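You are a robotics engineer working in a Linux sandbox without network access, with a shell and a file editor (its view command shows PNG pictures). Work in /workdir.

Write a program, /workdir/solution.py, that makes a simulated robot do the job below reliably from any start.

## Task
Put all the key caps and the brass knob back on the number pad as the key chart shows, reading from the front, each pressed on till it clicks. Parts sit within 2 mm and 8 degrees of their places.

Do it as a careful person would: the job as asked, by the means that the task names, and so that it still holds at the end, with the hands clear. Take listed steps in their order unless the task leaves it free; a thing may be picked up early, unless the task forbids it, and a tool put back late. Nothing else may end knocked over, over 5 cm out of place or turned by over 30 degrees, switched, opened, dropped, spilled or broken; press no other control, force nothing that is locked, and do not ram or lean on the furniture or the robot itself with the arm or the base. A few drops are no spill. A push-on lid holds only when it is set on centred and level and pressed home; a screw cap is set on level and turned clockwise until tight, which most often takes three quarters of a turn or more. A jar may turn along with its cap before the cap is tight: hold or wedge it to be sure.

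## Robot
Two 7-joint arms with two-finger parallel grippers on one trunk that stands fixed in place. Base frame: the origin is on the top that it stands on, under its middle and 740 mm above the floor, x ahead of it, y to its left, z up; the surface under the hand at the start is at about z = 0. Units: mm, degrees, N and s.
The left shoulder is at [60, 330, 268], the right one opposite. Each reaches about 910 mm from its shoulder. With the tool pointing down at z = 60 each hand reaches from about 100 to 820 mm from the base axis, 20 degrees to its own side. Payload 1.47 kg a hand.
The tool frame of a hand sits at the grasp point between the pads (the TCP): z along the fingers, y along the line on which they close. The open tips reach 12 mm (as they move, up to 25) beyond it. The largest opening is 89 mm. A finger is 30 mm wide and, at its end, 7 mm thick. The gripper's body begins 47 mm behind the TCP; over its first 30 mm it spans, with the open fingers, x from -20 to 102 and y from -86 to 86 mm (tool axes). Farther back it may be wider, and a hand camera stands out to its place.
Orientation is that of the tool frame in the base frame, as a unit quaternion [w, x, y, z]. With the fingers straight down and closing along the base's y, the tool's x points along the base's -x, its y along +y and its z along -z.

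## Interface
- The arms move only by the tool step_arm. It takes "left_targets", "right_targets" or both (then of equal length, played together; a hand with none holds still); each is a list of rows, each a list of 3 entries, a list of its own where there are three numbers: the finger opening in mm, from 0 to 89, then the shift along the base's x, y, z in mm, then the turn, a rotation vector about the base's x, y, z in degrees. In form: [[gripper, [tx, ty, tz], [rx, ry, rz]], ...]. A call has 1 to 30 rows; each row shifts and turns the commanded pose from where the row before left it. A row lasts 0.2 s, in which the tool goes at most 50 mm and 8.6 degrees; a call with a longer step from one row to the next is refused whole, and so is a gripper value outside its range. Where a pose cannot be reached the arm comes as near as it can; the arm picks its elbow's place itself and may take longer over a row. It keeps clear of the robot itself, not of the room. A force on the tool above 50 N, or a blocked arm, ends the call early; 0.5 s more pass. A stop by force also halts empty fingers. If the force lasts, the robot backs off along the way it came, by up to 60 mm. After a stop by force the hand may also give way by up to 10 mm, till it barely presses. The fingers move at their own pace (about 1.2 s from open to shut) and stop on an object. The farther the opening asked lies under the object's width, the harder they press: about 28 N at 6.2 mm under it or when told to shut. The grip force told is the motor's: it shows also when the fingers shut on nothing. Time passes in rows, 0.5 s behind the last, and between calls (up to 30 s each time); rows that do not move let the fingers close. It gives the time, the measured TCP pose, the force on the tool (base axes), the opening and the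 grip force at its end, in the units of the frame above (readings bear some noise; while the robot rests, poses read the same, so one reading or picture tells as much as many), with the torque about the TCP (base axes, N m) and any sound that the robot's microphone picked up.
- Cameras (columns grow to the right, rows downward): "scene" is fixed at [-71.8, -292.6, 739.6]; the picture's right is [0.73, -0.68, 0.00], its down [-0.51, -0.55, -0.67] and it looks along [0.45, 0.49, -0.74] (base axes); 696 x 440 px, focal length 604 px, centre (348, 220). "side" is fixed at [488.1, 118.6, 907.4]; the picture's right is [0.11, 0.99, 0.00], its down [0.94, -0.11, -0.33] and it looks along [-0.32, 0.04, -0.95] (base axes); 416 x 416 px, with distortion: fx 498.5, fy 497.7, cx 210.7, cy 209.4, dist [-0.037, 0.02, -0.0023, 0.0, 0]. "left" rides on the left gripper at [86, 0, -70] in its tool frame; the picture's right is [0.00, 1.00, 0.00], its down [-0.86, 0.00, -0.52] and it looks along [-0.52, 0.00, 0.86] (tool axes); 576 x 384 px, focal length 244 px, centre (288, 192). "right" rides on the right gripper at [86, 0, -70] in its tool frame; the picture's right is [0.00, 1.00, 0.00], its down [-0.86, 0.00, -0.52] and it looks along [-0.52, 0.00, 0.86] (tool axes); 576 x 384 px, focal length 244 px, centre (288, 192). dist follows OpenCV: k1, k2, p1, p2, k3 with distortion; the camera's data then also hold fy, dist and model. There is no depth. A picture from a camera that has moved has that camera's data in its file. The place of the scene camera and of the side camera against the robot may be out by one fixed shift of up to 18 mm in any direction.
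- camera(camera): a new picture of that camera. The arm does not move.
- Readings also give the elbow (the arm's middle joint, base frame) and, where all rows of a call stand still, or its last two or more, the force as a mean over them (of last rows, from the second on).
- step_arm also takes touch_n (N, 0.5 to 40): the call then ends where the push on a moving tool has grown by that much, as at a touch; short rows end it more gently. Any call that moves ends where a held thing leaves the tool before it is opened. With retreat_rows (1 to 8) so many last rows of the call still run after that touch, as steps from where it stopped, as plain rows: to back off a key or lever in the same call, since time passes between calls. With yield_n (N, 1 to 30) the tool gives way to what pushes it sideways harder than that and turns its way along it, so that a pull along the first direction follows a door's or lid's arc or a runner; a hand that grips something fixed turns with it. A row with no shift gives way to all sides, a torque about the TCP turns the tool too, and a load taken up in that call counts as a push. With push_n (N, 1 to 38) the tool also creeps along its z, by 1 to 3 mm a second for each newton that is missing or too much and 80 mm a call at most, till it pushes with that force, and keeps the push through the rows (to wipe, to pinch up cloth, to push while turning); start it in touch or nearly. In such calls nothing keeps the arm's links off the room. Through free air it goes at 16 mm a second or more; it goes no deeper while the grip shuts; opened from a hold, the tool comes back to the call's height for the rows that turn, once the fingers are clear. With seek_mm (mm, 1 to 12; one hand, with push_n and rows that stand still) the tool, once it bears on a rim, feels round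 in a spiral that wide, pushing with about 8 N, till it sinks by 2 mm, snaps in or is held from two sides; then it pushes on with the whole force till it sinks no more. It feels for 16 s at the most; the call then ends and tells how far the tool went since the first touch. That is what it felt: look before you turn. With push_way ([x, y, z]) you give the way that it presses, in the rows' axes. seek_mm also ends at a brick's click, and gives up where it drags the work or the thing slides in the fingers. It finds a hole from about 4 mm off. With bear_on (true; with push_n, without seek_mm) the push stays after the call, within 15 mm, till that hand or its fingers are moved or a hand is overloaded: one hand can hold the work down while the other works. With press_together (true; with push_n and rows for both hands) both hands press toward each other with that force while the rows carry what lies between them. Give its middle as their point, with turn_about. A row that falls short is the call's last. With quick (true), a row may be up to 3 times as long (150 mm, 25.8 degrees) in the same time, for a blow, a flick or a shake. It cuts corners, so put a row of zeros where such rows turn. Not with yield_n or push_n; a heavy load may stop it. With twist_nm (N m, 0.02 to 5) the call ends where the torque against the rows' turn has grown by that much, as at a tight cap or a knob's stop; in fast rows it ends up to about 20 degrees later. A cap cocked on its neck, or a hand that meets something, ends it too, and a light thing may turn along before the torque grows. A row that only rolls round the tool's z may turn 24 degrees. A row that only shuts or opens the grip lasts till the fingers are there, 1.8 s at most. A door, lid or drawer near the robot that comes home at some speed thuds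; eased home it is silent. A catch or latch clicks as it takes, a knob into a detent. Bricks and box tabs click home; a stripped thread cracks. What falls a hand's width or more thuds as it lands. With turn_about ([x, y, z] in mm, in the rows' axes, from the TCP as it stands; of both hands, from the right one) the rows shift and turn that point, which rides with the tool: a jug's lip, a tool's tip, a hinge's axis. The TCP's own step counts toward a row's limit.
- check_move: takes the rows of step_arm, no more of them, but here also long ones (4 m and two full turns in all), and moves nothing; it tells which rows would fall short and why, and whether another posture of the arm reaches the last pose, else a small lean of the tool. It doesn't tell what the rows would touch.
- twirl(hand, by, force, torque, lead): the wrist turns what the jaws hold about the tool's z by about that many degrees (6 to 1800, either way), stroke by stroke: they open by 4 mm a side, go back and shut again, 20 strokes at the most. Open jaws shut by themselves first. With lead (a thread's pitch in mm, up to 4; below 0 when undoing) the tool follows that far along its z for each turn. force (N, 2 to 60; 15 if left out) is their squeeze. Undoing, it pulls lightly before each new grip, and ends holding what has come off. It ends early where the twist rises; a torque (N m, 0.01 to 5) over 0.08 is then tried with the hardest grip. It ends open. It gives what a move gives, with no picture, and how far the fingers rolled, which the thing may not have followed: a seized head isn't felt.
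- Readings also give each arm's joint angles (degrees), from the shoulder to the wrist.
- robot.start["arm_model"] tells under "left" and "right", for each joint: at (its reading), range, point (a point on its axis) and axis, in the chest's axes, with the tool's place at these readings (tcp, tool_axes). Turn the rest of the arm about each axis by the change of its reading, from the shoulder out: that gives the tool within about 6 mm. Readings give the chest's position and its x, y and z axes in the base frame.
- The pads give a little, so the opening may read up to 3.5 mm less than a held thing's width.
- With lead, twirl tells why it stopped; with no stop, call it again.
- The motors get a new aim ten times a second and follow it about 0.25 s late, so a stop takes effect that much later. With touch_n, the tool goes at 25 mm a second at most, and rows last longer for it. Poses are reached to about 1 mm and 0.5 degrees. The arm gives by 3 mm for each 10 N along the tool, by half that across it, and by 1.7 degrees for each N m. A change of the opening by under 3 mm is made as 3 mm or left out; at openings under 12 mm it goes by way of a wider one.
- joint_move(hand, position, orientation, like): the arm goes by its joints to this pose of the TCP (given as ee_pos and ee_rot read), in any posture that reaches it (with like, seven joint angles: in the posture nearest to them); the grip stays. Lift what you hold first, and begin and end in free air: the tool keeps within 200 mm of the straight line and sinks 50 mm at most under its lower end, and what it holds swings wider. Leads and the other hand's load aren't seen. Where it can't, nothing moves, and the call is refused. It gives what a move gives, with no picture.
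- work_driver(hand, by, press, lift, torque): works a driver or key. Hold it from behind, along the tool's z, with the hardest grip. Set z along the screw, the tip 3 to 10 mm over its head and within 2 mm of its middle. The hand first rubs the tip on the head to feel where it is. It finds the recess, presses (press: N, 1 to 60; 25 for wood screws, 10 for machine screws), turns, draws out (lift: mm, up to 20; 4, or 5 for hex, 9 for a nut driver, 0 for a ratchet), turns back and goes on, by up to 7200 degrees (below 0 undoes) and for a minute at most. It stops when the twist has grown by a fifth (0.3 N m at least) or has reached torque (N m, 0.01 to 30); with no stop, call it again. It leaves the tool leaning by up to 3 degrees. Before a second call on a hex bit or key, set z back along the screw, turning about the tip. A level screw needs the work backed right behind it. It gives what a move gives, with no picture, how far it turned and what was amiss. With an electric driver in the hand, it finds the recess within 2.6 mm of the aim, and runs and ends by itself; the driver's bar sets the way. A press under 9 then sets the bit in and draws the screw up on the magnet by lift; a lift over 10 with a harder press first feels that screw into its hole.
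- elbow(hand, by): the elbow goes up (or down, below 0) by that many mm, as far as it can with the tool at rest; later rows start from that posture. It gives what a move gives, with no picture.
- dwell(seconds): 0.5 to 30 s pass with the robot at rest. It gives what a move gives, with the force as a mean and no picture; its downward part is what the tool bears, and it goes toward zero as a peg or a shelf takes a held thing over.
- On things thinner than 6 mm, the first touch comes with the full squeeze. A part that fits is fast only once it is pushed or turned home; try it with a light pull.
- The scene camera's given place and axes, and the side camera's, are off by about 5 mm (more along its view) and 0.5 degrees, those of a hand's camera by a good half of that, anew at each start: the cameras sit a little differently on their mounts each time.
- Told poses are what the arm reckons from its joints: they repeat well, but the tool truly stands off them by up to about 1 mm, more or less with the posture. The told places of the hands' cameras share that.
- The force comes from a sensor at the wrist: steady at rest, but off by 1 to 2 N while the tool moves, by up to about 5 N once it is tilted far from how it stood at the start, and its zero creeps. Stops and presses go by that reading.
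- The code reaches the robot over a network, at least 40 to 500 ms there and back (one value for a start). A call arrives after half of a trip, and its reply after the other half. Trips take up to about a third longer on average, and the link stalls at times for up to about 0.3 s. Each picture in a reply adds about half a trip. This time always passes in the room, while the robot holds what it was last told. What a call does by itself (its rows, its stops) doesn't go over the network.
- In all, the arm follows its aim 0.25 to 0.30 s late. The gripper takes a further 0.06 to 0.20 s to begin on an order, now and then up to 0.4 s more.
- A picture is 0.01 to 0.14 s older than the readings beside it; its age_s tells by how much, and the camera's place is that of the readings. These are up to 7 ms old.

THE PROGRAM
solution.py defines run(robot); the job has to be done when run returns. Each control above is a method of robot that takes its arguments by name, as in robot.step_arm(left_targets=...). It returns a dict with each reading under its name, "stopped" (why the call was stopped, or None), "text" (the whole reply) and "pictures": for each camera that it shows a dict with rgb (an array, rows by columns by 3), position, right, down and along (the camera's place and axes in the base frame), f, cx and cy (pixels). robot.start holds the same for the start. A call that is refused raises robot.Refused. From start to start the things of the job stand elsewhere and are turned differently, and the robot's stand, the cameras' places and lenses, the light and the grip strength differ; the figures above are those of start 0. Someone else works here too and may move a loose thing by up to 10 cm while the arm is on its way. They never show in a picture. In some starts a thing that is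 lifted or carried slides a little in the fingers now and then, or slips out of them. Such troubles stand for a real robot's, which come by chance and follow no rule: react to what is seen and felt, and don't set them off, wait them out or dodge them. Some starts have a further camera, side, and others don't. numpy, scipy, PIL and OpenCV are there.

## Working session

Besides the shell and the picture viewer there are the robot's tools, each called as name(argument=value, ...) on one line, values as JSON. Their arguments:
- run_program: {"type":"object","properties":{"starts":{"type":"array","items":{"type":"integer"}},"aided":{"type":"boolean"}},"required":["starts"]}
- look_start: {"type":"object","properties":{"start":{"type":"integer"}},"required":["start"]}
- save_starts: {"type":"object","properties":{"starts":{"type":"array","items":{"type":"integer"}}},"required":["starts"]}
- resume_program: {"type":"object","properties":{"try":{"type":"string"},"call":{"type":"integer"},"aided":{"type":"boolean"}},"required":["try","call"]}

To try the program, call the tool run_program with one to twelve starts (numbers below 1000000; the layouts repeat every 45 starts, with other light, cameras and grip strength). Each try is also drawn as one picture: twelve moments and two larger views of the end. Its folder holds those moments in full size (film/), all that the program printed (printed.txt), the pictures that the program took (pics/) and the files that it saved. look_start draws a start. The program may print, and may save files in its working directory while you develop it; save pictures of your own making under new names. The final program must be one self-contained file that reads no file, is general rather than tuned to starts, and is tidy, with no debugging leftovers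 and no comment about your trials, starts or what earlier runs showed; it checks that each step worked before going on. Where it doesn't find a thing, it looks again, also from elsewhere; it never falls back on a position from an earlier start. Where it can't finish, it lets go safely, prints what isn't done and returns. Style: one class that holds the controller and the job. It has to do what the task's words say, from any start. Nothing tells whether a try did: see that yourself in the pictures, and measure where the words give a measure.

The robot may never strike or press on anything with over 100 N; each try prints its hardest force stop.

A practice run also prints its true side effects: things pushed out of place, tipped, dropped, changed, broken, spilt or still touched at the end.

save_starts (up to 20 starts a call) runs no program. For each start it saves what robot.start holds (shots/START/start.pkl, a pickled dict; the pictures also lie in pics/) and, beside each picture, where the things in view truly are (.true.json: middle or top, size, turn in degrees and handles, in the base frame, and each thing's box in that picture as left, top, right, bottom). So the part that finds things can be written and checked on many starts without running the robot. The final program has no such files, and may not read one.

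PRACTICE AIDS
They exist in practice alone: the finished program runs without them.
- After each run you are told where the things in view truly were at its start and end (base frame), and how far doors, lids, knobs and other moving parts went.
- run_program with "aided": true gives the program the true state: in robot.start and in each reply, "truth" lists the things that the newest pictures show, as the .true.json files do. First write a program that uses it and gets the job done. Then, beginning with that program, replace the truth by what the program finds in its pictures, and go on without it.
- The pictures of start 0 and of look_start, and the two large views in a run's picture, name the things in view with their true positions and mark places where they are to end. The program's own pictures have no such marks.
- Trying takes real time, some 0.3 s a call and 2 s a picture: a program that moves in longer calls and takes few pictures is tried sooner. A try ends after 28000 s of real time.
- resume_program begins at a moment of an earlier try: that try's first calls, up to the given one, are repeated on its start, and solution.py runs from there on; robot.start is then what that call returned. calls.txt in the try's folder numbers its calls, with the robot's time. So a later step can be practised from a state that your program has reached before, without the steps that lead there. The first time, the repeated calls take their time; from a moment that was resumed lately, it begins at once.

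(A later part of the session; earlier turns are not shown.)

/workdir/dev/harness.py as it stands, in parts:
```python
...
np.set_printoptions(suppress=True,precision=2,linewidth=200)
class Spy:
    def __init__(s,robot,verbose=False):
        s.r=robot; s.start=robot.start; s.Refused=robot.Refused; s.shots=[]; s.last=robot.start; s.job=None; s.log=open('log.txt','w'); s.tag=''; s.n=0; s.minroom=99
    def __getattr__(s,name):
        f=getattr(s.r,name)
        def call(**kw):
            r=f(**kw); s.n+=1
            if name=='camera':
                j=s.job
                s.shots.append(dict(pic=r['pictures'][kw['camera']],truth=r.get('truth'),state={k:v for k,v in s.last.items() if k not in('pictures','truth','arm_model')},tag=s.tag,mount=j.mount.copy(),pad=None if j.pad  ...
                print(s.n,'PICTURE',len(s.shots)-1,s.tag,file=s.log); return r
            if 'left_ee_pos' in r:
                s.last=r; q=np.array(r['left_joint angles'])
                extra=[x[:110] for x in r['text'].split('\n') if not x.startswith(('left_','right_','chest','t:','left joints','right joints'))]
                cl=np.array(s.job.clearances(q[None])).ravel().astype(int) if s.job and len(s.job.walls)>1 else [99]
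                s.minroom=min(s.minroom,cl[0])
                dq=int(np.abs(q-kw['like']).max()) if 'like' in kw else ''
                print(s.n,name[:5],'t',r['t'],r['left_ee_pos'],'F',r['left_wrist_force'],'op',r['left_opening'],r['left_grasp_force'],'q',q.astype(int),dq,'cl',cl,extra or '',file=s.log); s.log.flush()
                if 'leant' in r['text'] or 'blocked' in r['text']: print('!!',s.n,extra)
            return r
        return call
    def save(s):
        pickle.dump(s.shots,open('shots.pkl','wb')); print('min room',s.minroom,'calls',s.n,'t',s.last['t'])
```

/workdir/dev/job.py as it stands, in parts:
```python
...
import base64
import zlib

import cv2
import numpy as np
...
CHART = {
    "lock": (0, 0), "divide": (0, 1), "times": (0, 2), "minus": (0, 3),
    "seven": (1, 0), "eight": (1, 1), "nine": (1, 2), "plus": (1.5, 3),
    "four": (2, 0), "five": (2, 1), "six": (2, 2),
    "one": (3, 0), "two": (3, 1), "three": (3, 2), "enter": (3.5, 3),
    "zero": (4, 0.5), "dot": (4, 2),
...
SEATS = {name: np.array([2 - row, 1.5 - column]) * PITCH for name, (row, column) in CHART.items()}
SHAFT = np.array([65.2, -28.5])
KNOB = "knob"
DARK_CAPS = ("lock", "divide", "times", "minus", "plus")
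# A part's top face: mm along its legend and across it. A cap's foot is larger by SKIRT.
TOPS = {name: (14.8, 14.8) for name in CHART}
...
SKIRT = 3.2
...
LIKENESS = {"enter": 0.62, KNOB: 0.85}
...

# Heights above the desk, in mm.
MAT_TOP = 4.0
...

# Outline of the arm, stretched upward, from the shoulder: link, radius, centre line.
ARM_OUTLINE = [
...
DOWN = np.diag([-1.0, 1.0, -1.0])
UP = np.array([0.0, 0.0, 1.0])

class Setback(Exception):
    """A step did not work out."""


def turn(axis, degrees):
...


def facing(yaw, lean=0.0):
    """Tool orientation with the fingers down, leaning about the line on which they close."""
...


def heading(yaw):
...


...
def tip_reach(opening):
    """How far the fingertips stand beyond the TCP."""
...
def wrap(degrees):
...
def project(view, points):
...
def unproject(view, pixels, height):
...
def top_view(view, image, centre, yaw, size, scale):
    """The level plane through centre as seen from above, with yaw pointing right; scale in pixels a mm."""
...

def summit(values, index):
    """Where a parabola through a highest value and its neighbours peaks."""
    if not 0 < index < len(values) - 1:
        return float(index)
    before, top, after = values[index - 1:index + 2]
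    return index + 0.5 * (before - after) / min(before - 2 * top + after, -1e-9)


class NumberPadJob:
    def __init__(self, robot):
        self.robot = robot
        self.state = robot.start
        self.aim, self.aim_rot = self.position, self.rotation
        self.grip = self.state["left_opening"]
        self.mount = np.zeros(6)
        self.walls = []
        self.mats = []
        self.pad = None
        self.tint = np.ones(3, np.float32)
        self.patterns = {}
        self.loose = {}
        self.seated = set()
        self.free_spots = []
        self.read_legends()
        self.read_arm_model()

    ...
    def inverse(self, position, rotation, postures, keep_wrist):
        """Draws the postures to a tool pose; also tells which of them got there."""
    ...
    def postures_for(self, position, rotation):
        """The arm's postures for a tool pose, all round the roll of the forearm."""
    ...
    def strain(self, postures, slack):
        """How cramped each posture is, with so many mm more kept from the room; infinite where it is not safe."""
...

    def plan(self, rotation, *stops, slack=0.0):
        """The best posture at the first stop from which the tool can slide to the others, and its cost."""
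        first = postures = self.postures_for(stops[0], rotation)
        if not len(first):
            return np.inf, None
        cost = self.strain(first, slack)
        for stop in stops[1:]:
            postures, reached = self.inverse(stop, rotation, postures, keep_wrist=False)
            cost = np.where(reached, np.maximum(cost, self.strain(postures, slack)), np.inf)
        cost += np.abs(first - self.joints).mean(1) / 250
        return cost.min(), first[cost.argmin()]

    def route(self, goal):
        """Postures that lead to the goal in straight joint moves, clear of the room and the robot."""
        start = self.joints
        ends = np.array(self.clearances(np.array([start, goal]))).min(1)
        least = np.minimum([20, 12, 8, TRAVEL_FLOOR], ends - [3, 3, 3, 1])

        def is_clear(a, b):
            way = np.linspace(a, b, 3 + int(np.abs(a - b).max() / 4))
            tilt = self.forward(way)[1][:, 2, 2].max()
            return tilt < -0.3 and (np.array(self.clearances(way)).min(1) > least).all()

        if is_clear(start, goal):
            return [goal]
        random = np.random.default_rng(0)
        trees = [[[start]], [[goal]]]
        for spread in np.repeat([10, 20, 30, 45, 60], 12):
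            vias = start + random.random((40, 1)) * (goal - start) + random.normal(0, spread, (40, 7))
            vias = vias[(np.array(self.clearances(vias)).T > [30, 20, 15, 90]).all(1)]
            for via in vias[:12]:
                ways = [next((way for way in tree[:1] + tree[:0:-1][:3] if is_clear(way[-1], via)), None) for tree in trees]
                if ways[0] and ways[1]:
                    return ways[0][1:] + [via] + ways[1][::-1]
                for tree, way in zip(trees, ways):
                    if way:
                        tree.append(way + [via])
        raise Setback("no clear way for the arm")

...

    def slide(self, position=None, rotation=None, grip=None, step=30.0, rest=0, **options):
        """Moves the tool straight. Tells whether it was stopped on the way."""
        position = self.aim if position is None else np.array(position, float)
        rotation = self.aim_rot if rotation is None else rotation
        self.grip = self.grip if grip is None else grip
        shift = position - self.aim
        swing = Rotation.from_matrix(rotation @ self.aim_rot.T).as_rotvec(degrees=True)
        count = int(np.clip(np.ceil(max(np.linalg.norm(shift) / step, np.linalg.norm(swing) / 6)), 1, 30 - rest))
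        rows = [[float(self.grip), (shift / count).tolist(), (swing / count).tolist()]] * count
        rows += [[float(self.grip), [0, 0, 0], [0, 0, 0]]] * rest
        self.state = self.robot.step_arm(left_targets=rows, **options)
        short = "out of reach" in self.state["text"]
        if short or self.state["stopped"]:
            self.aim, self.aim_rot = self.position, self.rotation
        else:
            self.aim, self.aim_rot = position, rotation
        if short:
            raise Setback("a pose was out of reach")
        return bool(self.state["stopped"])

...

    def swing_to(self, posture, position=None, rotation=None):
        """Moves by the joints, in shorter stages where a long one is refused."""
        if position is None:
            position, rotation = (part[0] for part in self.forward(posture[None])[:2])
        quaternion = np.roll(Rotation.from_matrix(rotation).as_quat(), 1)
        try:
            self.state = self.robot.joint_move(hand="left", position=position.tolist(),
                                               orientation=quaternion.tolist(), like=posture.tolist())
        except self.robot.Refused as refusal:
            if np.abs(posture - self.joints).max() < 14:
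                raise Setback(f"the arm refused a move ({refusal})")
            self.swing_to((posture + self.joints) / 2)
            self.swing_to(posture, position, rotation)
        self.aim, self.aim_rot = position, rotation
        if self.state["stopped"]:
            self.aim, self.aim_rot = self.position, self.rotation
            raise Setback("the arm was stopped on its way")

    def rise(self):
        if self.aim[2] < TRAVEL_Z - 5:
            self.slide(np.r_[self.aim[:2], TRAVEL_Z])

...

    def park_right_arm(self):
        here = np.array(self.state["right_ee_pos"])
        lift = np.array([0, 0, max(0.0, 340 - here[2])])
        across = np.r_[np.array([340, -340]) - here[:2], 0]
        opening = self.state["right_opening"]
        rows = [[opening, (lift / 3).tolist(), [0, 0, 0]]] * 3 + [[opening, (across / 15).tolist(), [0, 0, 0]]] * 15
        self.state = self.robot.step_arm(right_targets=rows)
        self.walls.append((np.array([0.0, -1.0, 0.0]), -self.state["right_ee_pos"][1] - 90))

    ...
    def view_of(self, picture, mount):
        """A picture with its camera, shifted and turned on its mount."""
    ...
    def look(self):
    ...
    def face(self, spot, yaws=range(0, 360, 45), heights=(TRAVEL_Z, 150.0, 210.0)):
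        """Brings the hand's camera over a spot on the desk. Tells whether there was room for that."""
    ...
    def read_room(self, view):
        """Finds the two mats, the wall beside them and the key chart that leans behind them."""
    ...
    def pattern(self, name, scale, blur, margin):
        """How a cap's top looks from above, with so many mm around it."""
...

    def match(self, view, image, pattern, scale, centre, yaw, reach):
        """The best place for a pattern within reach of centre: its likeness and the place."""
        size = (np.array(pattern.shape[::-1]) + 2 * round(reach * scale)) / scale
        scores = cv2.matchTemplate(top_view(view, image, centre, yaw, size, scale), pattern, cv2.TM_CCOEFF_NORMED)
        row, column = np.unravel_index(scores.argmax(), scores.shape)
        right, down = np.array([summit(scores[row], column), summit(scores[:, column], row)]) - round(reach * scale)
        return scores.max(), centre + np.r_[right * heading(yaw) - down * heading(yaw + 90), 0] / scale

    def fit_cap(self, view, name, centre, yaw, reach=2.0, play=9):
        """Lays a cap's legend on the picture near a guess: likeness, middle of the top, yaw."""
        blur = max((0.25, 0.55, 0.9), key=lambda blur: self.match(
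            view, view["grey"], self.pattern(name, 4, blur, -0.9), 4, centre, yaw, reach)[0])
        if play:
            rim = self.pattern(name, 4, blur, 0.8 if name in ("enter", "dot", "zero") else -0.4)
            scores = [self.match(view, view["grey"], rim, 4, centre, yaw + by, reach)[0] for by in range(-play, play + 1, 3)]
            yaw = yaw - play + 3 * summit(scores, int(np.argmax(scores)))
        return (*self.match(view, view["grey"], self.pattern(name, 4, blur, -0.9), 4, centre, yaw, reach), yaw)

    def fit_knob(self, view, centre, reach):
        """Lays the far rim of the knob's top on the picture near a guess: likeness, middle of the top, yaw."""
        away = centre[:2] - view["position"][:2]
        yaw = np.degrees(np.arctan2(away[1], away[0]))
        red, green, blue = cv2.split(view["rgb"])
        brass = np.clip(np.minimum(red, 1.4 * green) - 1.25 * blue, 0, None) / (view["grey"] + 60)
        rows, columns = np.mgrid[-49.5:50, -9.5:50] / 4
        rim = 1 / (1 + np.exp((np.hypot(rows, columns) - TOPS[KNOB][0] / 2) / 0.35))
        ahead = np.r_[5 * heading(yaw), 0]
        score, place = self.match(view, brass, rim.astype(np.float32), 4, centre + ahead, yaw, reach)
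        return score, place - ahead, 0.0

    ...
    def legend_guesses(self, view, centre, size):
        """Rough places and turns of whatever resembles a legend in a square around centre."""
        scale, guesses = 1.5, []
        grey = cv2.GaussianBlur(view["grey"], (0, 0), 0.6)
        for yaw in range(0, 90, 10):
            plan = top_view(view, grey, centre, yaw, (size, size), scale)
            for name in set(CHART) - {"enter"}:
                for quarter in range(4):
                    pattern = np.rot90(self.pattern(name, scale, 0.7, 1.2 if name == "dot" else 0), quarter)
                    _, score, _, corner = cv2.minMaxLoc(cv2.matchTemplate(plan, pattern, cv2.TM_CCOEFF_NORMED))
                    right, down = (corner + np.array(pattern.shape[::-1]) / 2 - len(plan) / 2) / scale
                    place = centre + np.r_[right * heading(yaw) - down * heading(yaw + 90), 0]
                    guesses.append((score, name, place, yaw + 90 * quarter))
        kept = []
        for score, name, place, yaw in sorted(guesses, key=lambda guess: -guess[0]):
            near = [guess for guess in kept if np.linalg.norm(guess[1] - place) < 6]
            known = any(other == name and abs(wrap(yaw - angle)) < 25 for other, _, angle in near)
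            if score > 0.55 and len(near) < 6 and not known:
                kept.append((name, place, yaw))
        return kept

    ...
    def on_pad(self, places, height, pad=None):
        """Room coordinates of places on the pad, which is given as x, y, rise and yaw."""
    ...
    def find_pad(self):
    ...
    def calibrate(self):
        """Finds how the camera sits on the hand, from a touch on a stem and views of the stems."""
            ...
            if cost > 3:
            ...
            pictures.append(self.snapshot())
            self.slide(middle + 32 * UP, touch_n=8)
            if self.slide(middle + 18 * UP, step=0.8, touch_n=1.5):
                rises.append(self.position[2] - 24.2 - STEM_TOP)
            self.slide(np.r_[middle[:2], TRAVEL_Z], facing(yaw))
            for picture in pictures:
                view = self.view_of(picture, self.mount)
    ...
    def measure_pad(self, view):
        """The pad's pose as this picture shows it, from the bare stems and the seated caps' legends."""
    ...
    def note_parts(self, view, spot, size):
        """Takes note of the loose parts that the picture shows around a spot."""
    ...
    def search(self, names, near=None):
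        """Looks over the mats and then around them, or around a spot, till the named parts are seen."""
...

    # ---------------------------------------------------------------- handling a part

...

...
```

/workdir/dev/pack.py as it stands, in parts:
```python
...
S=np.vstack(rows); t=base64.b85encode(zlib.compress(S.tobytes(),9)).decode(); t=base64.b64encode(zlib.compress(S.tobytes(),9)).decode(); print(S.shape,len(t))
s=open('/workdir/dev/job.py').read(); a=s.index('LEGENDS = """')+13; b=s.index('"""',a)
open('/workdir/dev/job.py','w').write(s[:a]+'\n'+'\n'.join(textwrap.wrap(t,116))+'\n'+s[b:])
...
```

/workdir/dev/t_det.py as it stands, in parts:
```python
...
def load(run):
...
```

View /tmp/a.png

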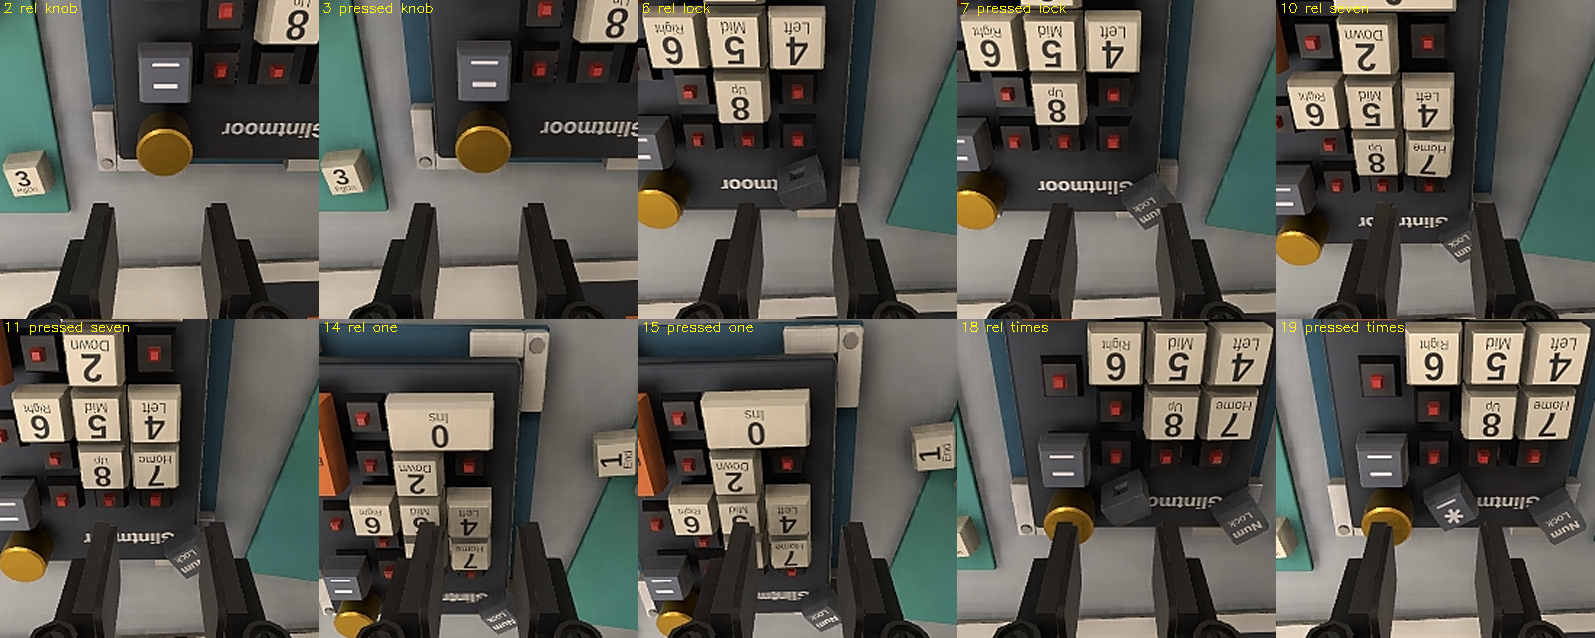

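```bash
cd /workdir && cp dev/job.py dev/job_v1.py && python - <<'E'
s=open('dev/job.py').read()
def swap(a,b,new):
    global s
    i=s.index(a); k=s.index(b,i) if b else len(s)
    s=s[:i]+new+s[k:]
s=s.replace("import zlib\n","import zlib\nfrom collections import namedtuple\n")
swap("# Heights above the desk","# Outline of the arm",'''# Every other row first: there the fingers have room, and these caps then guide those between them.
ORDER = sorted(CHART, key=lambda name: (CHART[name][0] % 1, CHART[name][0] % 2)) + [KNOB]

# Heights above the desk and of the parts, in mm.
MAT_TOP = 4.0
CAP_HEIGHT, KNOB_HEIGHT = 12.0, 15.0
CAP_TOP, KNOB_TOP = 16.0, 19.0
STEM_MIDDLE, STEM_TOP = 26.5, 29.3
RESTING_TOP, SEATED_TOP = 38.1, 37.0
TRAVEL_Z = 105.0
TRAVEL_FLOOR = 52.0

''')
s=s.replace('''

class Setback(Exception):''','''
# The tool's turn against the part, its offset along the fingers' width, its lean, and its yaw on the pad.
Grip = namedtuple("Grip", "turn offset lean seat_yaw")


class Setback(Exception):''')
s=s.replace("        self.grip = self.state[\"left_opening\"]\n","        self.opening = self.state[\"left_opening\"]\n        self.clicks = 0\n")
s=s.replace("        self.free_spots = []\n","        self.last_seen = {}\n")
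swap("    def plan(","    def route(",'''    def plan(self, rotation, *stops, slack=0.0, after=None):
        """The best posture at the first stop from which the tool can slide to the others, and its cost."""
        first = postures = self.postures_for(stops[0], rotation)
        if not len(first):
            return np.inf, None
        cost = self.strain(first, slack)
        for stop in stops[1:]:
            postures, reached = self.inverse(stop, rotation, postures, keep_wrist=False)
            cost = np.where(reached, np.maximum(cost, self.strain(postures, slack)), np.inf)
        cost += np.abs(first - (self.joints if after is None else after)) @ [1, 1, 1, 1, 1.5, 1.5, 0.3] / 1000
        return cost.min(), first[cost.argmin()] if np.isfinite(cost.min()) else None

''')
swap("    def slide(","    def swing_to(",'''    def slide(self, position=None, rotation=None, opening=None, step=30.0, rest=0, **options):
        """Moves the tool straight. Tells whether it was stopped on the way."""
        position = self.aim if position is None else np.array(position, float)
        rotation = self.aim_rot if rotation is None else rotation
        self.opening = self.opening if opening is None else float(opening)
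        shift = position - self.aim
        swing = Rotation.from_matrix(rotation @ self.aim_rot.T).as_rotvec(degrees=True)
        count = int(np.clip(np.ceil(max(np.linalg.norm(shift) / step, np.linalg.norm(swing) / 6)), 1, 30 - rest))
        rows = [[self.opening, (shift / count).tolist(), (swing / count).tolist()]] * count
        rows += [[self.opening, [0, 0, 0], [0, 0, 0]]] * rest
        self.state = self.robot.step_arm(left_targets=rows, **options)
        self.clicks += "snap" in self.state["text"]
        if "out of reach" in self.state["text"]:
            self.aim, self.aim_rot = self.position, self.rotation
            raise Setback("a pose was out of reach")
        if not self.state["stopped"]:
            self.aim, self.aim_rot = position, rotation
        elif "as much as was asked" in self.state["text"]:
            done = (self.position - self.aim) @ shift / max(shift @ shift, 1e-6)
            self.aim = self.aim + done * shift
            self.aim_rot = Rotation.from_rotvec(np.clip(done, 0, 1) * swing, degrees=True).as_matrix() @ self.aim_rot
        else:
            self.aim, self.aim_rot = self.position, self.rotation
            raise Setback(f"the arm was stopped ({self.state['stopped']})")
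        return bool(self.state["stopped"])

    def approach(self, position, rotation=None, step=30.0):
        """Moves through what should be free air, ready to stop at a touch."""
        if self.slide(position, rotation, step=step, touch_n=5):
            raise Setback("something stands in the way")

    def bear_down(self, force, rows):
        """Pushes along the tool with that force. Gives the tool's height."""
        self.slide(rest=rows, push_n=force)
        way = self.aim_rot[:, 2]
        self.aim = self.aim + way * ((self.position - self.aim) @ way + 0.35 * force)
        return self.position[2]

    def feel_down(self, reach):
        """Lowers the tool till it bears lightly on something. Gives its height there."""
        if not self.slide(self.aim - reach * UP, step=0.6, touch_n=1.5):
            raise Setback("nothing was felt below the fingers")
        return self.bear_down(2.5, 3)

    def sink_to(self, height):
        """Lowers the tool till it reads at the height; the joints stick a little."""
        for _ in range(4):
            miss = height - self.position[2]
            if abs(miss) < 0.35:
                break
            self.approach(self.aim + miss * UP, step=0.8)

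''')
swap("    def rise(","    def park_right_arm(",'''    def rise(self, height=TRAVEL_Z):
        if self.position[2] < height - 8:
            self.slide(np.r_[self.aim[:2], height])
            self.aim = np.r_[self.aim[:2], self.position[2]]

    def travel(self, position, rotation, posture):
        """Goes through free air to a tool pose in the given posture."""
        if posture is None:
            raise Setback("there is no room for the arm")
        self.rise()
        for via in self.route(posture)[:-1]:
            self.swing_to(via)
        self.swing_to(posture, position, rotation)

''')
swap("    def match(","    def fit_cap(",'''    def match(self, view, image, pattern, scale, centre, yaw, reach, compare=correlate):
        """The best place for a pattern within reach of centre: its likeness and the place."""
        size = (np.array(pattern.shape[::-1]) + 2 * round(reach * scale)) / scale
        scores = compare(top_view(view, image, centre, yaw, size, scale), pattern)
        row, column = np.unravel_index(scores.argmax(), scores.shape)
        right, down = np.array([summit(scores[row], column), summit(scores[:, column], row)]) - round(reach * scale)
        return scores.max(), centre + np.r_[right * heading(yaw) - down * heading(yaw + 90), 0] / scale

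''')
s=s.replace("cv2.minMaxLoc(cv2.matchTemplate(plan, pattern, cv2.TM_CCOEFF_NORMED))","cv2.minMaxLoc(correlate(plan, pattern))")
s=s.replace('''def summit(''','''def correlate(image, pattern):
    return cv2.matchTemplate(image, pattern, cv2.TM_CCOEFF_NORMED)


def correlate_shaded(image, pattern):
    """Like correlate, but blind to shading that varies smoothly over the pattern."""
    image = np.log(image + 10)
    image -= image.mean()
    rows, columns = np.indices(pattern.shape) / len(pattern)
    shapes = [rows ** a * columns ** b for a in range(3) for b in range(3 - a)] + [pattern]
    basis, weights = np.linalg.qr(np.reshape(shapes, (7, -1)).T)
    basis = np.float32(basis * np.sign(np.diag(weights))).T
    *shading, shared = (cv2.matchTemplate(image, shape.reshape(pattern.shape), cv2.TM_CCORR) for shape in basis)
    energy = cv2.matchTemplate(image ** 2, np.ones_like(pattern), cv2.TM_CCORR) - np.square(shading).sum(0)
    return shared / np.sqrt(np.maximum(energy, 0.1))


def summit(''',1)
s=s.replace('''            self.slide(middle + 32 * UP, touch_n=8)
            if self.slide(middle + 18 * UP, step=0.8, touch_n=1.5):
                rises.append(self.position[2] - 24.2 - STEM_TOP)
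            self.slide(np.r_[middle[:2], TRAVEL_Z], facing(yaw))
''','''            self.approach(middle + 30 * UP)
            rises.append(self.feel_down(12) - tip_reach(0) - STEM_TOP)
            self.rise()
''')
swap("    # ---------------------------------------------------------------- handling a part",None,'''    # ---------------------------------------------------------------- choosing a grip

    def height_of(self, name):
        return KNOB_HEIGHT if name == KNOB else CAP_HEIGHT

    def seat_of(self, name):
        return SHAFT if name == KNOB else SEATS[name]

    def top_in_grip(self, name, turned):
        """The top's length along the fingers' width, and its width between them."""
        return TOPS[name][::-1] if turned % 180 else TOPS[name]

    def fingers_are_free(self, name, grip):
        """Whether the open fingers stand clear of the other loose parts."""
        _, place, yaw = self.loose[name]
        yaw, width = yaw + grip.turn, self.top_in_grip(name, grip.turn)[1]
        middle = place[:2] + grip.offset * heading(yaw)
        fingers = [(tuple(middle + side * (width / 2 + 7) * heading(yaw + 90)), (33, 12), yaw) for side in (-1, 1)]
        for other, (_, there, angle) in self.loose.items():
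            top = tuple(there[:2]), tuple(np.add(TOPS[other], 1)), angle
            if other != name and any(cv2.rotatedRectangleIntersection(finger, top)[0] for finger in fingers):
                return False
        return True

    def pick_stops(self, place, yaw, grip):
        """The tool's orientation over a part's top, and where it goes: to arrive, to look, and down at the top."""
        rotation = facing(yaw + grip.turn, grip.lean)
        top = place + np.r_[grip.offset * heading(yaw + grip.turn), 0]
        return rotation, *(top - rotation[:, 2] * away for away in (90, 70, 21))

    def pad_stops(self, name, yaw):
        """The tool's orientation at the pad, and where it goes: to arrive, to look, and down at the seat."""
        outlook = self.pad[:2] + 35 * heading(yaw)
        return facing(yaw), np.r_[outlook, TRAVEL_Z], np.r_[outlook, 80], self.on_pad(self.seat_of(name), 58)

    def choose_grip(self, name, direct):
        """The easiest grip to set the part on with, or else just to move it with; None if all are cramped."""
        _, place, yaw = self.loose[name]
        best, choice = 4.0 if direct else np.inf, None
        for turned in range(0, 360, 30 if name == KNOB else 90):
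            slack = max(0, self.top_in_grip(name, turned)[1] - 16) / 2
            grips = (Grip(turned, offset, 0, None) for offset in ((0, -5, 5) if direct else (0, -5, 5, -12, 12)))
            upright = next((grip for grip in grips if self.fingers_are_free(name, grip)), None)
            for lean in () if upright is None else (0,) if direct else (0, -10, 10, -20, 20):
                grip = upright._replace(lean=lean)
                cost, posture = self.plan(*self.pick_stops(place, yaw, grip), slack=slack)
                cost += abs(grip.offset) / 8 + abs(lean) / 25 + slack / 20
                for seat_yaw in self.pad[3] + np.array([0, 180] if name == KNOB else [turned - 90]):
                    total = cost
                    if direct and cost < best:
                        total += self.plan(*self.pad_stops(name, seat_yaw), slack=slack, after=posture)[0]
                    if total < best:
                        best, choice = total, grip._replace(seat_yaw=seat_yaw)
        print(name, "grip", choice and np.round(choice), round(best, 2))
        return choice

    # ---------------------------------------------------------------- handling a part

    def holds_something(self):
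        return self.state["left_opening"] > self.opening + 3 and self.state["left_grasp_force"] > 5

    def check_hold(self, name, grip):
        if not self.holds_something() or abs(self.state["left_opening"] - self.top_in_grip(name, grip.turn)[1] - 1) > 3:
            raise Setback("it is not in the fingers as it should be")

    def pick(self, name, grip, depth):
        """Takes the part by so many mm of its sides. Gives how far its top lies beyond the TCP."""
        _, expected, expected_yaw = self.loose.pop(name)
        self.last_seen[name] = expected
        length, width = self.top_in_grip(name, grip.turn)
        rotation, above, outlook, low = self.pick_stops(expected, expected_yaw, grip)
        self.travel(above, rotation, self.plan(rotation, above, outlook, low)[1])
        self.slide(outlook, opening=0)
        view = self.look()
        self.note_parts(view, expected[:2], 70)
        if name not in self.loose:
            raise Setback("it is no longer where it was seen")
        _, place, yaw = self.loose[name]
        if np.linalg.norm(place - expected) > 8 or abs(wrap(yaw - expected_yaw)) > 15 or not self.fingers_are_free(name, grip):
            raise Setback("it does not lie as it was seen")
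        rotation, _, _, low = self.pick_stops(place, yaw, grip)
        edge = min(length / 2, 15) * np.tan(np.radians(abs(grip.lean)))
        touch = low - rotation[:, 2] * (tip_reach(0) - 21) + edge * UP
        self.approach(touch + 4 * UP, rotation)
        top = place[2] + self.feel_down(11) - touch[2]
        place = unproject(view, project(view, place[None]), top)[0]
        low = self.pick_stops(place, yaw, grip)[3] - rotation[:, 2] * (tip_reach(width) - 21)
        self.slide(np.r_[low[:2], self.aim[2] + 4.5])
        self.slide(opening=width + 10, rest=1)
        self.sink_to(low[2] - depth)
        self.slide(opening=width - 7, rest=2)
        depth = low[2] - self.position[2]
        print("   top", round(top, 2), "depth", round(depth, 2), "opening", self.state["left_opening"], np.round((place - self.position) @ self.rotation, 2))
        del self.loose[name]
        self.slide(above)
        self.check_hold(name, grip)
        return tip_reach(width) - depth

    def held_place(self, view, name, grip, beyond):
        """Where the middle of the held part's top is, in the tool's axes."""
        expected = np.array([grip.offset, 0, beyond])
        tilts, fits = np.arange(-24, 25, 4), []
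        for tilt in [0] if name == KNOB else tilts:
            axes = self.rotation @ turn("y", tilt) @ DOWN
            local = dict(view, position=(view["position"] - self.position - self.rotation @ expected) @ axes,
                         axes=view["axes"] @ axes)
            if name == KNOB:
                fits.append(self.fit_knob(local, np.zeros(3), 5)[:2])
            else:
                fits.append(self.fit_shaded(local, name, np.zeros(3), -grip.turn, 5))
        scores = [fit[0] for fit in fits]
        best = int(np.argmax(scores))
        tilt = 0 if name == KNOB else tilts[0] + 4 * summit(scores, best)
        shift = DOWN @ fits[len(fits) // 2][1]
        print("   held", round(scores[best], 2), np.round(shift[:2], 2), "tilt", round(tilt, 1), self.state["left_opening"])
        if scores[best] < LIKENESS.get(name, 0.87) - 0.1 or abs(tilt) > 8 or np.linalg.norm(shift) > 3:
            raise Setback("it has slid in the fingers")
        return expected + shift

    def fit_shaded(self, view, name, centre, yaw, reach):
        """Lays a cap's legend on a shaded part of the picture: likeness, middle of the top."""
        patterns = [self.pattern(name, 4, blur, -0.9) for blur in (0.25, 0.55, 0.9)]
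        if name in ("zero", "enter"):
            row, column = np.array(patterns[0].shape) // 2 - 26
            patterns = [pattern[row:row + 52, column:column + 52] for pattern in patterns]
        fits = (self.match(view, view["grey"], pattern, 4, centre, yaw, reach, correlate_shaded) for pattern in patterns)
        return max(fits, key=lambda fit: fit[0])

    def free_side(self, name):
        """A direction on the pad in which no seated cap adjoins the part's seat, or None."""
        for side in np.array([[-1, 0], [1, 0], [0, -1], [0, 1]]):
            gaps = [np.abs(self.seat_of(name) + 5 * side - self.seat_of(other)) - np.add(TOPS[name], TOPS[other])[::-1] / 2
                    for other in self.seated]
            if all(gap.max() > SKIRT for gap in gaps):
                return turn("z", self.pad[3]) @ np.r_[side, 0]
        return None

    def find_stem(self, name, landing):
        """Lowers the held part till its stem is in the socket. Gives the tool's height with the part on the stem's tip."""
        side = self.free_side(name)
        beside = landing if side is None else landing + 3.5 * side
        self.slide(np.r_[beside[:2], 80])
        self.approach(beside + 3.5 * UP)
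        perched = self.feel_down(10)
        print("   perched", round(perched - landing[2], 2), np.round(self.position - beside, 1)[:2], end="")
        if side is None:
            return landing[2]
        if abs(perched - landing[2]) < 2.5:
            for shift in FEELERS:
                self.slide(self.aim + 3 * UP)
                self.slide(np.r_[(landing + self.aim_rot[:, :2] @ shift)[:2], self.aim[2]], step=1.2)
                sunk = perched - self.feel_down(12)
                print("  sunk", round(sunk, 2), np.round((self.position - landing) @ self.aim_rot, 1)[:2], end="")
                if sunk > (2.5 if name == KNOB else 0.9):
                    print()
                    return perched
        raise Setback("it did not go onto its stem")

    def sits_on_pad(self, view, name, height):
        """Whether the picture shows the part level over its seat, reading from the front."""
        expected = self.on_pad(self.seat_of(name), height)
        if name == KNOB:
            score, place, _ = self.fit_knob(view, expected, 5)
        else:
            score, place = self.fit_shaded(view, name, expected, self.pad[3] - 90, 5)
        print("   sits", name, round(score, 2), np.round((place - expected) @ turn("z", self.pad[3]), 1)[:2])
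        return score > LIKENESS.get(name, 0.87) - 0.1 and np.linalg.norm(place - expected) < 3

    def press_home(self, name, touch_height):
        """Presses on the part with the shut fingers till it clicks."""
        over = self.on_pad(self.seat_of(name), 0)[:2]
        self.slide(np.r_[over, self.aim[2]])
        self.slide(np.r_[over, touch_height + 1.5], touch_n=5)
        for force in (36, 38) if name == KNOB else (18, 28, 38):
            sunk = touch_height - self.bear_down(force, 6)
            print("   press", force, round(sunk, 2), self.clicks, self.state["left_wrist_force"])
            if self.clicks:
                return
        raise Setback("it did not click")

    def set_on(self, name, grip, beyond):
        """Carries the held part to the pad, leaves it on its stem and presses it home."""
        rotation, above, outlook, low = self.pad_stops(name, grip.seat_yaw)
        self.travel(above, rotation, self.plan(rotation, above, outlook, low)[1])
        self.slide(outlook)
        self.check_hold(name, grip)
        view = self.look()
        pad = self.measure_pad(view)
        self.pad[[0, 1, 3]] = pad[[0, 1, 3]]
        held = self.held_place(view, name, grip, beyond)
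        self.clicks = 0
        perched_top = STEM_TOP + self.height_of(name)
        perched = self.find_stem(name, self.on_pad(self.seat_of(name), perched_top, pad) - rotation @ held)
        self.check_hold(name, grip)
        self.last_seen[name] = self.position
        self.slide(opening=self.state["left_opening"] + 7, rest=2)
        self.rise(76)
        self.slide(self.aim + np.r_[25 * heading(grip.seat_yaw), 0], opening=0, rest=2)
        if not self.sits_on_pad(self.look(), name, RESTING_TOP):
            raise Setback("it did not stay on its stem")
        self.press_home(name, perched - beyond - perched_top + RESTING_TOP + tip_reach(0))
        self.seated.add(name)
        self.rise()

    def put_down(self, name, grip):
        """Sets the held part down on a clear, easily reached spot of a mat, turned as on the pad."""
        spots = self.pad[:2] + np.mgrid[-96:97:12, -240:241:12].reshape(2, -1).T
        spots = spots[[max(cv2.pointPolygonTest(mat, tuple(spot), True) for mat in self.mats) > 24 for spot in spots]]
        room = np.min([np.linalg.norm(spots - place[:2], axis=1) for _, place, _ in self.loose.values()]
                      + [np.full(len(spots), 50)], 0)
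        spots = spots[np.argsort(np.linalg.norm(spots - self.pad[:2] + (0, 20), axis=1) - 10 * room)]
        for spot in spots[:24:3]:
            place = np.r_[spot, MAT_TOP + self.height_of(name)]
            ways = [(yaw, self.pick_stops(place, yaw, grip)) for yaw in self.pad[3] + np.arange(0, 360, 90)]
            (cost, posture), yaw, (rotation, above, _, low) = min(
                ((self.plan(*stops), yaw, stops) for yaw, stops in ways), key=lambda way: way[0][0])
            if cost > 3:
                continue
            self.travel(above, rotation, posture)
            if self.slide(low + 6 * UP, touch_n=4):
                continue
            self.feel_down(17)
            self.slide(opening=self.state["left_opening"] + 10, rest=2)
            self.slide(above)
            self.loose[name] = 0.0, place, 0.0 if name == KNOB else yaw
            return
        raise Setback("there is no clear spot to set it down")

    def refit(self, name, may_move_it):
        """One attempt at a part."""
        self.search([name], self.last_seen.get(name))
        if name not in self.loose:
            raise Setback("it was not found")
        grip = self.choose_grip(name, direct=True)
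        direct = grip is not None
        if not direct and may_move_it:
            grip = self.choose_grip(name, direct=False)
        if grip is None:
            raise Setback("there is no room to take it")
        try:
            beyond = self.pick(name, grip, 8.0 if name == KNOB else 2.5 if direct else 4.0)
            if direct:
                self.set_on(name, grip, beyond)
        finally:
            if self.holds_something():
                self.put_down(name, grip)

    # ---------------------------------------------------------------- the job

    def get_ready(self):
        self.park_right_arm()
        self.slide(opening=0, rest=2)
        self.read_room(self.view_of(self.robot.start["pictures"]["left"], self.mount))
        self.find_pad()
        self.calibrate()
        self.search(ORDER)

    def refit_all(self):
        attempts = dict.fromkeys(ORDER, 0)
        while True:
            waiting = [name for name in ORDER if name not in self.seated and attempts[name] < 5]
            if not waiting:
                return
            name = min(waiting, key=lambda name: (name == KNOB, attempts[name] // 2))
            attempts[name] += 1
            try:
                self.refit(name, may_move_it=attempts[name] > 2)
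            except Setback as setback:
                print(f"{name}: {setback}")
                self.rise()
''')
s=s.replace("KNOB = \"knob\"\n","""# Where a held part is tried on its stem, one after the other: mm along the tool's x and y.
FEELERS = [(0, 0), (1.3, 0), (-1.3, 0), (0, 1.3), (0, -1.3), (2.4, 0), (-2.4, 0)]
KNOB = "knob"
""",1)
s=s.replace("SHAFT = np.array([65.2, -28.5])","SHAFT = np.array([64.7, -28.6])")
open('dev/job.py','w').write(s)
E
cat > /tmp/t.py <<'E'
import sys; sys.path.insert(0,'/workdir/dev')
from t_det import *
i,j,S=load('013_start30'); S=pickle.load(open('/workdir/runs/022_start30/shots.pkl','rb'))
j.seated=set(['five','eight','two','four','six','enter','zero','minus'])
for k,s in enumerate(S):
    if k<3 or s['tag'].startswith('pick'): continue
    j.state=s['state']; v=j.view_of(s['pic'],j.mount)
    try: pad=j.measure_pad(v)
    except Setback: continue
    e=j.on_pad(SHAFT,37.5,pad); sc,p,_=j.fit_knob(v,e,4); print(k,s['tag'],round(sc,2),project(v,e).round(),np.round((p-e)@turn('z',pad[3]),2),np.round((e-v['position'])))
E
python /tmp/t.py | grep -v "   pad"
```

```text
3 pressed knob 1.0 [291. 185.] [-1.17 -0.    0.  ] [  65.   -3. -107.]
5 set lock 0.53 [245. 257.] [-3.75 -2.95  0.  ] [ 117.  -37. -114.]
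6 rel lock 1.0 [189. 226.] [-1.23  1.22  0.  ] [  85.  -65. -110.]
7 pressed lock 1.0 [187. 227.] [-1.19  1.27  0.  ] [  85.  -67. -111.]
9 set seven 0.55 [244. 259.] [-3.72 -2.69  0.  ] [ 118.  -38. -114.]
10 rel seven 0.99 [191. 253.] [-1.61  1.29  0.  ] [ 105.  -69. -109.]
11 pressed seven 1.0 [192. 252.] [-1.57  1.35  0.  ] [ 103.  -66. -110.]
13 set one 0.51 [246. 257.] [-4.28 -3.09  0.  ] [ 117.  -37. -115.]
17 set times 0.53 [245. 257.] [-4.01 -3.15  0.  ] [ 117.  -38. -115.]
18 rel times 0.56 [254. 225.] [-2.44  0.59  0.  ] [  87.  -26. -109.]
19 pressed times 0.58 [254. 225.] [-2.62  0.9   0.  ] [  87.  -26. -110.]
```

```bash
cd /workdir && python - <<'E'
s=open('dev/job.py').read()
s=s.replace("SHAFT = np.array([64.7, -28.6])","SHAFT = np.array([65.1, -28.6])")
s=s.replace("ahead = np.r_[5 * heading(yaw), 0]","ahead = np.r_[5 * heading(yaw), -KNOB_CHAMFER]")
s=s.replace("CAP_HEIGHT, KNOB_HEIGHT = 12.0, 15.0","CAP_HEIGHT, KNOB_HEIGHT, KNOB_CHAMFER = 12.0, 15.0, 2.0")
open('dev/job.py','w').write(s)
h=open('dev/harness.py').read()
h=h.replace("s.minroom=99","s.minroom=99; s.states={}",1)
h=h.replace("            r=f(**kw); s.n+=1\n","""            if s.job: s.states[s.n]=pickle.dumps({k:v for k,v in s.job.__dict__.items() if k in KEEP})
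            try: r=f(**kw)
            except s.Refused as e: print(s.n,'REFUSED',e,file=s.log); raise
            s.n+=1
""")
h=h.replace("class Spy:","KEEP='aim aim_rot opening mount walls mats pad tint loose seated last_seen ahead'.split()\nclass Spy:")
h=h.replace("tag=s.tag,","tag=s.tag or where(),seated=set(j.seated),").replace("len(s.shots)-1,s.tag,","len(s.shots)-1,s.shots[-1]['tag'],")
h=h.replace("x[:110] for x","x.replace('the force on the tool changed by as much as was asked','touch').split('; the commanded')[0][:160] for x")
h=h.replace("pickle.dump(s.shots,open('shots.pkl','wb'));","pickle.dump(s.shots,open('shots.pkl','wb')); pickle.dump(s.states,open('states.pkl','wb'));")
h+='''
import sys
def where():
    f=sys._getframe(2)
    while f.f_code.co_name in('snapshot','look'): f=f.f_back
    return f.f_code.co_name+' '+str(f.f_locals.get('name',''))
def resume(robot,run,call):
    import job
    class F: start=pickle.load(open(f"/workdir/shots/{int(run.split('start')[1])%45}/start.pkl",'rb'))
    try: F.start=pickle.load(open(f'/workdir/runs/{run}/start.pkl','rb'))
    except OSError: pass
    j=job.NumberPadJob(F); j.__dict__.update(pickle.loads(pickle.load(open(f'/workdir/runs/{run}/states.pkl','rb'))[call]))
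    spy=Spy(robot); spy.n=call; spy.job=j; j.robot=spy; j.state=robot.start; pickle.dump(F.start,open('start.pkl','wb')); return spy,j
def quiet(spy):
    """job's indented prints go to the log only"""
    import job,builtins
    def p(*a,**k):
        builtins.print(*a,**k,file=spy.log)
        if a and not str(a[0]).startswith(' ') and 'grip' not in a[1:2]: builtins.print(f'[{spy.n}]',*a,**k)
    job.print=p
'''
open('dev/harness.py','w').write(h)
E
cat > dev/driver.py <<'E'
import sys,pickle
sys.path.insert(0,'/workdir/dev')
from job import *
from harness import Spy,quiet
def run(robot):
    spy=Spy(robot); j=spy.job=NumberPadJob(spy); quiet(spy); pickle.dump(robot.start,open('start.pkl','wb'))
    try:
        j.get_ready(); print('found',len(j.loose)); j.refit_all(); print('not done',[n for n in ORDER if n not in j.seated])
        j.face(j.pad[:2]); j.look()
    finally: spy.save()
E
cp dev/driver.py solution.py
```

```text
(no output)
```

run_program(starts=[30,3], aided=true)

```text
start 30: the program crashed; ended at 65 s after 36 calls; force stops 0; side effects: none; picture: runs/023_start30/film.png
truly, at the start (base frame, mm): brass knob middle [254.0, -52.0, 12.0], turned 86.0 degrees; lock key cap middle [351.0, 340.0, 10.0], turned -115.0 degrees; divide key cap middle [323.0, -11.0, 10.0], turned -100.0 degrees; times key cap middle [404.0, 279.0, 10.0], turned -105.0 degrees; minus key cap middle [389.0, -16.0, 10.0], turned -89.0 degrees; seven key cap middle [319.0, -57.0, 10.0], turned 176.0 degrees; eight key cap middle [385.0, -62.0, 10.0], turned -4.0 degrees; nine key cap middle [434.0, 332.0, 10.0], turned -63.0 degrees; plus key cap middle [288.0, 357.0, 10.0], turned -105.0 degrees; four key cap middle [276.0, 313.0, 10.0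], turned -99.0 degrees; five key cap middle [257.0, -6.0, 10.0], turned -84.0 degrees; six key cap middle [340.0, 296.0, 10.0], turned -93.0 degrees; one key cap middle [326.0, 35.0, 10.0], turned -86.0 degrees; two key cap middle [392.0, 234.0, 10.0], turned -113.0 degrees; three key cap middle [406.0, 37.0, 10.0], turned 93.0 degrees; enter key cap middle [260.0, 40.0, 10.0], turned -94.0 degrees
truly, at the end (base frame, mm): brass knob middle [254.0, -52.0, 12.0], turned 86.0 degrees; lock key cap middle [351.0, 340.0, 10.0], turned -115.0 degrees; divide key cap middle [323.0, -11.0, 10.0], turned -100.0 degrees; times key cap middle [404.0, 279.0, 10.0], turned -105.0 degrees; minus key cap middle [389.0, -16.0, 10.0], turned -89.0 degrees; seven key cap middle [319.0, -57.0, 10.0], turned 176.0 degrees; eight key cap middle [385.0, -62.0, 10.0], turned -4.0 degrees; nine key cap middle [434.0, 332.0, 10.0], turned -63.0 degrees; plus key cap middle [288.0, 357.0, 10.0], turned -105.0 degrees; four key cap middle [276.0, 313.0, 10.0], turned -99.0 degrees; five key cap middle [257.0, -6.0, 10.0], turned -84.0 degrees; six key cap middle [340.0, 296.0, 10.0], turned -93.0 degrees; one key cap middle [326.0, 35.0, 10.0], turned -86.0 degrees; two key cap middle [392.0, 234.0, 10.0], turned -113.0 degrees; three key cap middle [406.0, 37.0, 10.0], turned 93.0 degrees; enter key cap middle [260.0, 40.0, 10.0], turned -94.0 degrees
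min room 99 calls 36 t 65.0
Traceback (most recent call last):
  File "solution.py", line 8, in run
    j.get_ready(); print('found',len(j.loose)); j.refit_all(); print('not done',[n for n in ORDER if n not in j.seated])
    ~~~~~~~~~~~^^
  File "/workdir/dev/job.py", line 1067, in get_ready
    self.calibrate()
    ~~~~~~~~~~~~~~^^
  File "/workdir/dev/job.py", line 741, in calibrate
    print("calib", np.round(fit.x, 2), np.round(rises, 2), np.sqrt(np.mean(fit.fun ** 2)).round(2), [len(s[1]) for s in sights])
    ~~~~~^^^^^^^^^^^^^^^^^^^^^^^^^^^^^^^^^^^^^^^^^^^^^^^^^^^^^^^^^^^^^^^^^^^^^^^^^^^^^^^^^^^^^^^^^^^^^^^^^^^^^^^^^^^^^^^^^^^^^^^
  File "/workdir/dev/harness.py", line 49, in p
    if a and not str(a[0]).startswith(' ') and 'grip' not in a[1:2]: builtins.print(f'[{spy.n}]',*a,**k)
                                               ^^^^^^^^^^^^^^^^^^^^
ValueError: The truth value of an array with more than one element is ambiguous. Use a.any() or a.all()

start 3: the program crashed; ended at 58 s after 36 calls; force stops 0; side effects: none; picture: runs/023_start3/film.png
truly, at the start (base frame, mm): brass knob middle [271.0, -29.0, 12.0], turned 90.0 degrees; lock key cap middle [299.0, 375.0, 10.0], turned 46.0 degrees; divide key cap middle [334.0, 26.0, 10.0], turned -8.0 degrees; times key cap middle [384.0, 335.0, 10.0], turned -77.0 degrees; minus key cap middle [403.0, 17.0, 10.0], turned -85.0 degrees; seven key cap middle [337.0, -29.0, 10.0], turned -180.0 degrees; eight key cap middle [403.0, -29.0, 10.0], turned 0.0 degrees; nine key cap middle [378.0, 389.0, 10.0], turned 100.0 degrees; plus key cap middle [245.0, 350.0, 10.0], turned -77.0 degrees; four key cap middle [255.0, 305.0, 10.0], turned -71.0 degrees; five key cap middle [271.0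, 17.0, 10.0], turned -80.0 degrees; six key cap middle [320.0, 320.0, 10.0], turned -65.0 degrees; one key cap middle [324.0, 63.0, 10.0], turned -140.0 degrees; two key cap middle [395.0, 290.0, 10.0], turned -85.0 degrees; three key cap middle [403.0, 63.0, 10.0], turned -102.0 degrees; enter key cap middle [271.0, 63.0, 10.0], turned -90.0 degrees
truly, at the end (base frame, mm): brass knob middle [271.0, -29.0, 12.0], turned 90.0 degrees; lock key cap middle [299.0, 375.0, 10.0], turned 46.0 degrees; divide key cap middle [334.0, 26.0, 10.0], turned -8.0 degrees; times key cap middle [384.0, 335.0, 10.0], turned -77.0 degrees; minus key cap middle [403.0, 17.0, 10.0], turned -85.0 degrees; seven key cap middle [337.0, -29.0, 10.0], turned -180.0 degrees; eight key cap middle [403.0, -29.0, 10.0], turned 0.0 degrees; nine key cap middle [378.0, 389.0, 10.0], turned 100.0 degrees; plus key cap middle [245.0, 350.0, 10.0], turned -77.0 degrees; four key cap middle [255.0, 305.0, 10.0], turned -71.0 degrees; five key cap middle [271.0, 17.0, 10.0], turned -80.0 degrees; six key cap middle [320.0, 320.0, 10.0], turned -65.0 degrees; one key cap middle [324.0, 63.0, 10.0], turned -140.0 degrees; two key cap middle [395.0, 290.0, 10.0], turned -85.0 degrees; three key cap middle [403.0, 63.0, 10.0], turned -102.0 degrees; enter key cap middle [271.0, 63.0, 10.0], turned -90.0 degrees
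min room 36 calls 36 t 57.5
Traceback (most recent call last):
  File "solution.py", line 8, in run
    j.get_ready(); print('found',len(j.loose)); j.refit_all(); print('not done',[n for n in ORDER if n not in j.seated])
    ~~~~~~~~~~~^^
  File "/workdir/dev/job.py", line 1067, in get_ready
    self.calibrate()
    ~~~~~~~~~~~~~~^^
  File "/workdir/dev/job.py", line 741, in calibrate
    print("calib", np.round(fit.x, 2), np.round(rises, 2), np.sqrt(np.mean(fit.fun ** 2)).round(2), [len(s[1]) for s in sights])
    ~~~~~^^^^^^^^^^^^^^^^^^^^^^^^^^^^^^^^^^^^^^^^^^^^^^^^^^^^^^^^^^^^^^^^^^^^^^^^^^^^^^^^^^^^^^^^^^^^^^^^^^^^^^^^^^^^^^^^^^^^^^^
  File "/workdir/dev/harness.py", line 49, in p
    if a and not str(a[0]).startswith(' ') and 'grip' not in a[1:2]: builtins.print(f'[{spy.n}]',*a,**k)
                                               ^^^^^^^^^^^^^^^^^^^^
ValueError: The truth value of an array with more than one element is ambiguous. Use a.any() or a.all()
```

```bash
cd /workdir && sed -i "s/'grip' not in a\[1:2\]/'grip' not in map(str,a[1:2])/" dev/harness.py && python -m pyflakes dev/job.py 2>&1 | head
```

```text
python3.13: No module named pyflakes
```

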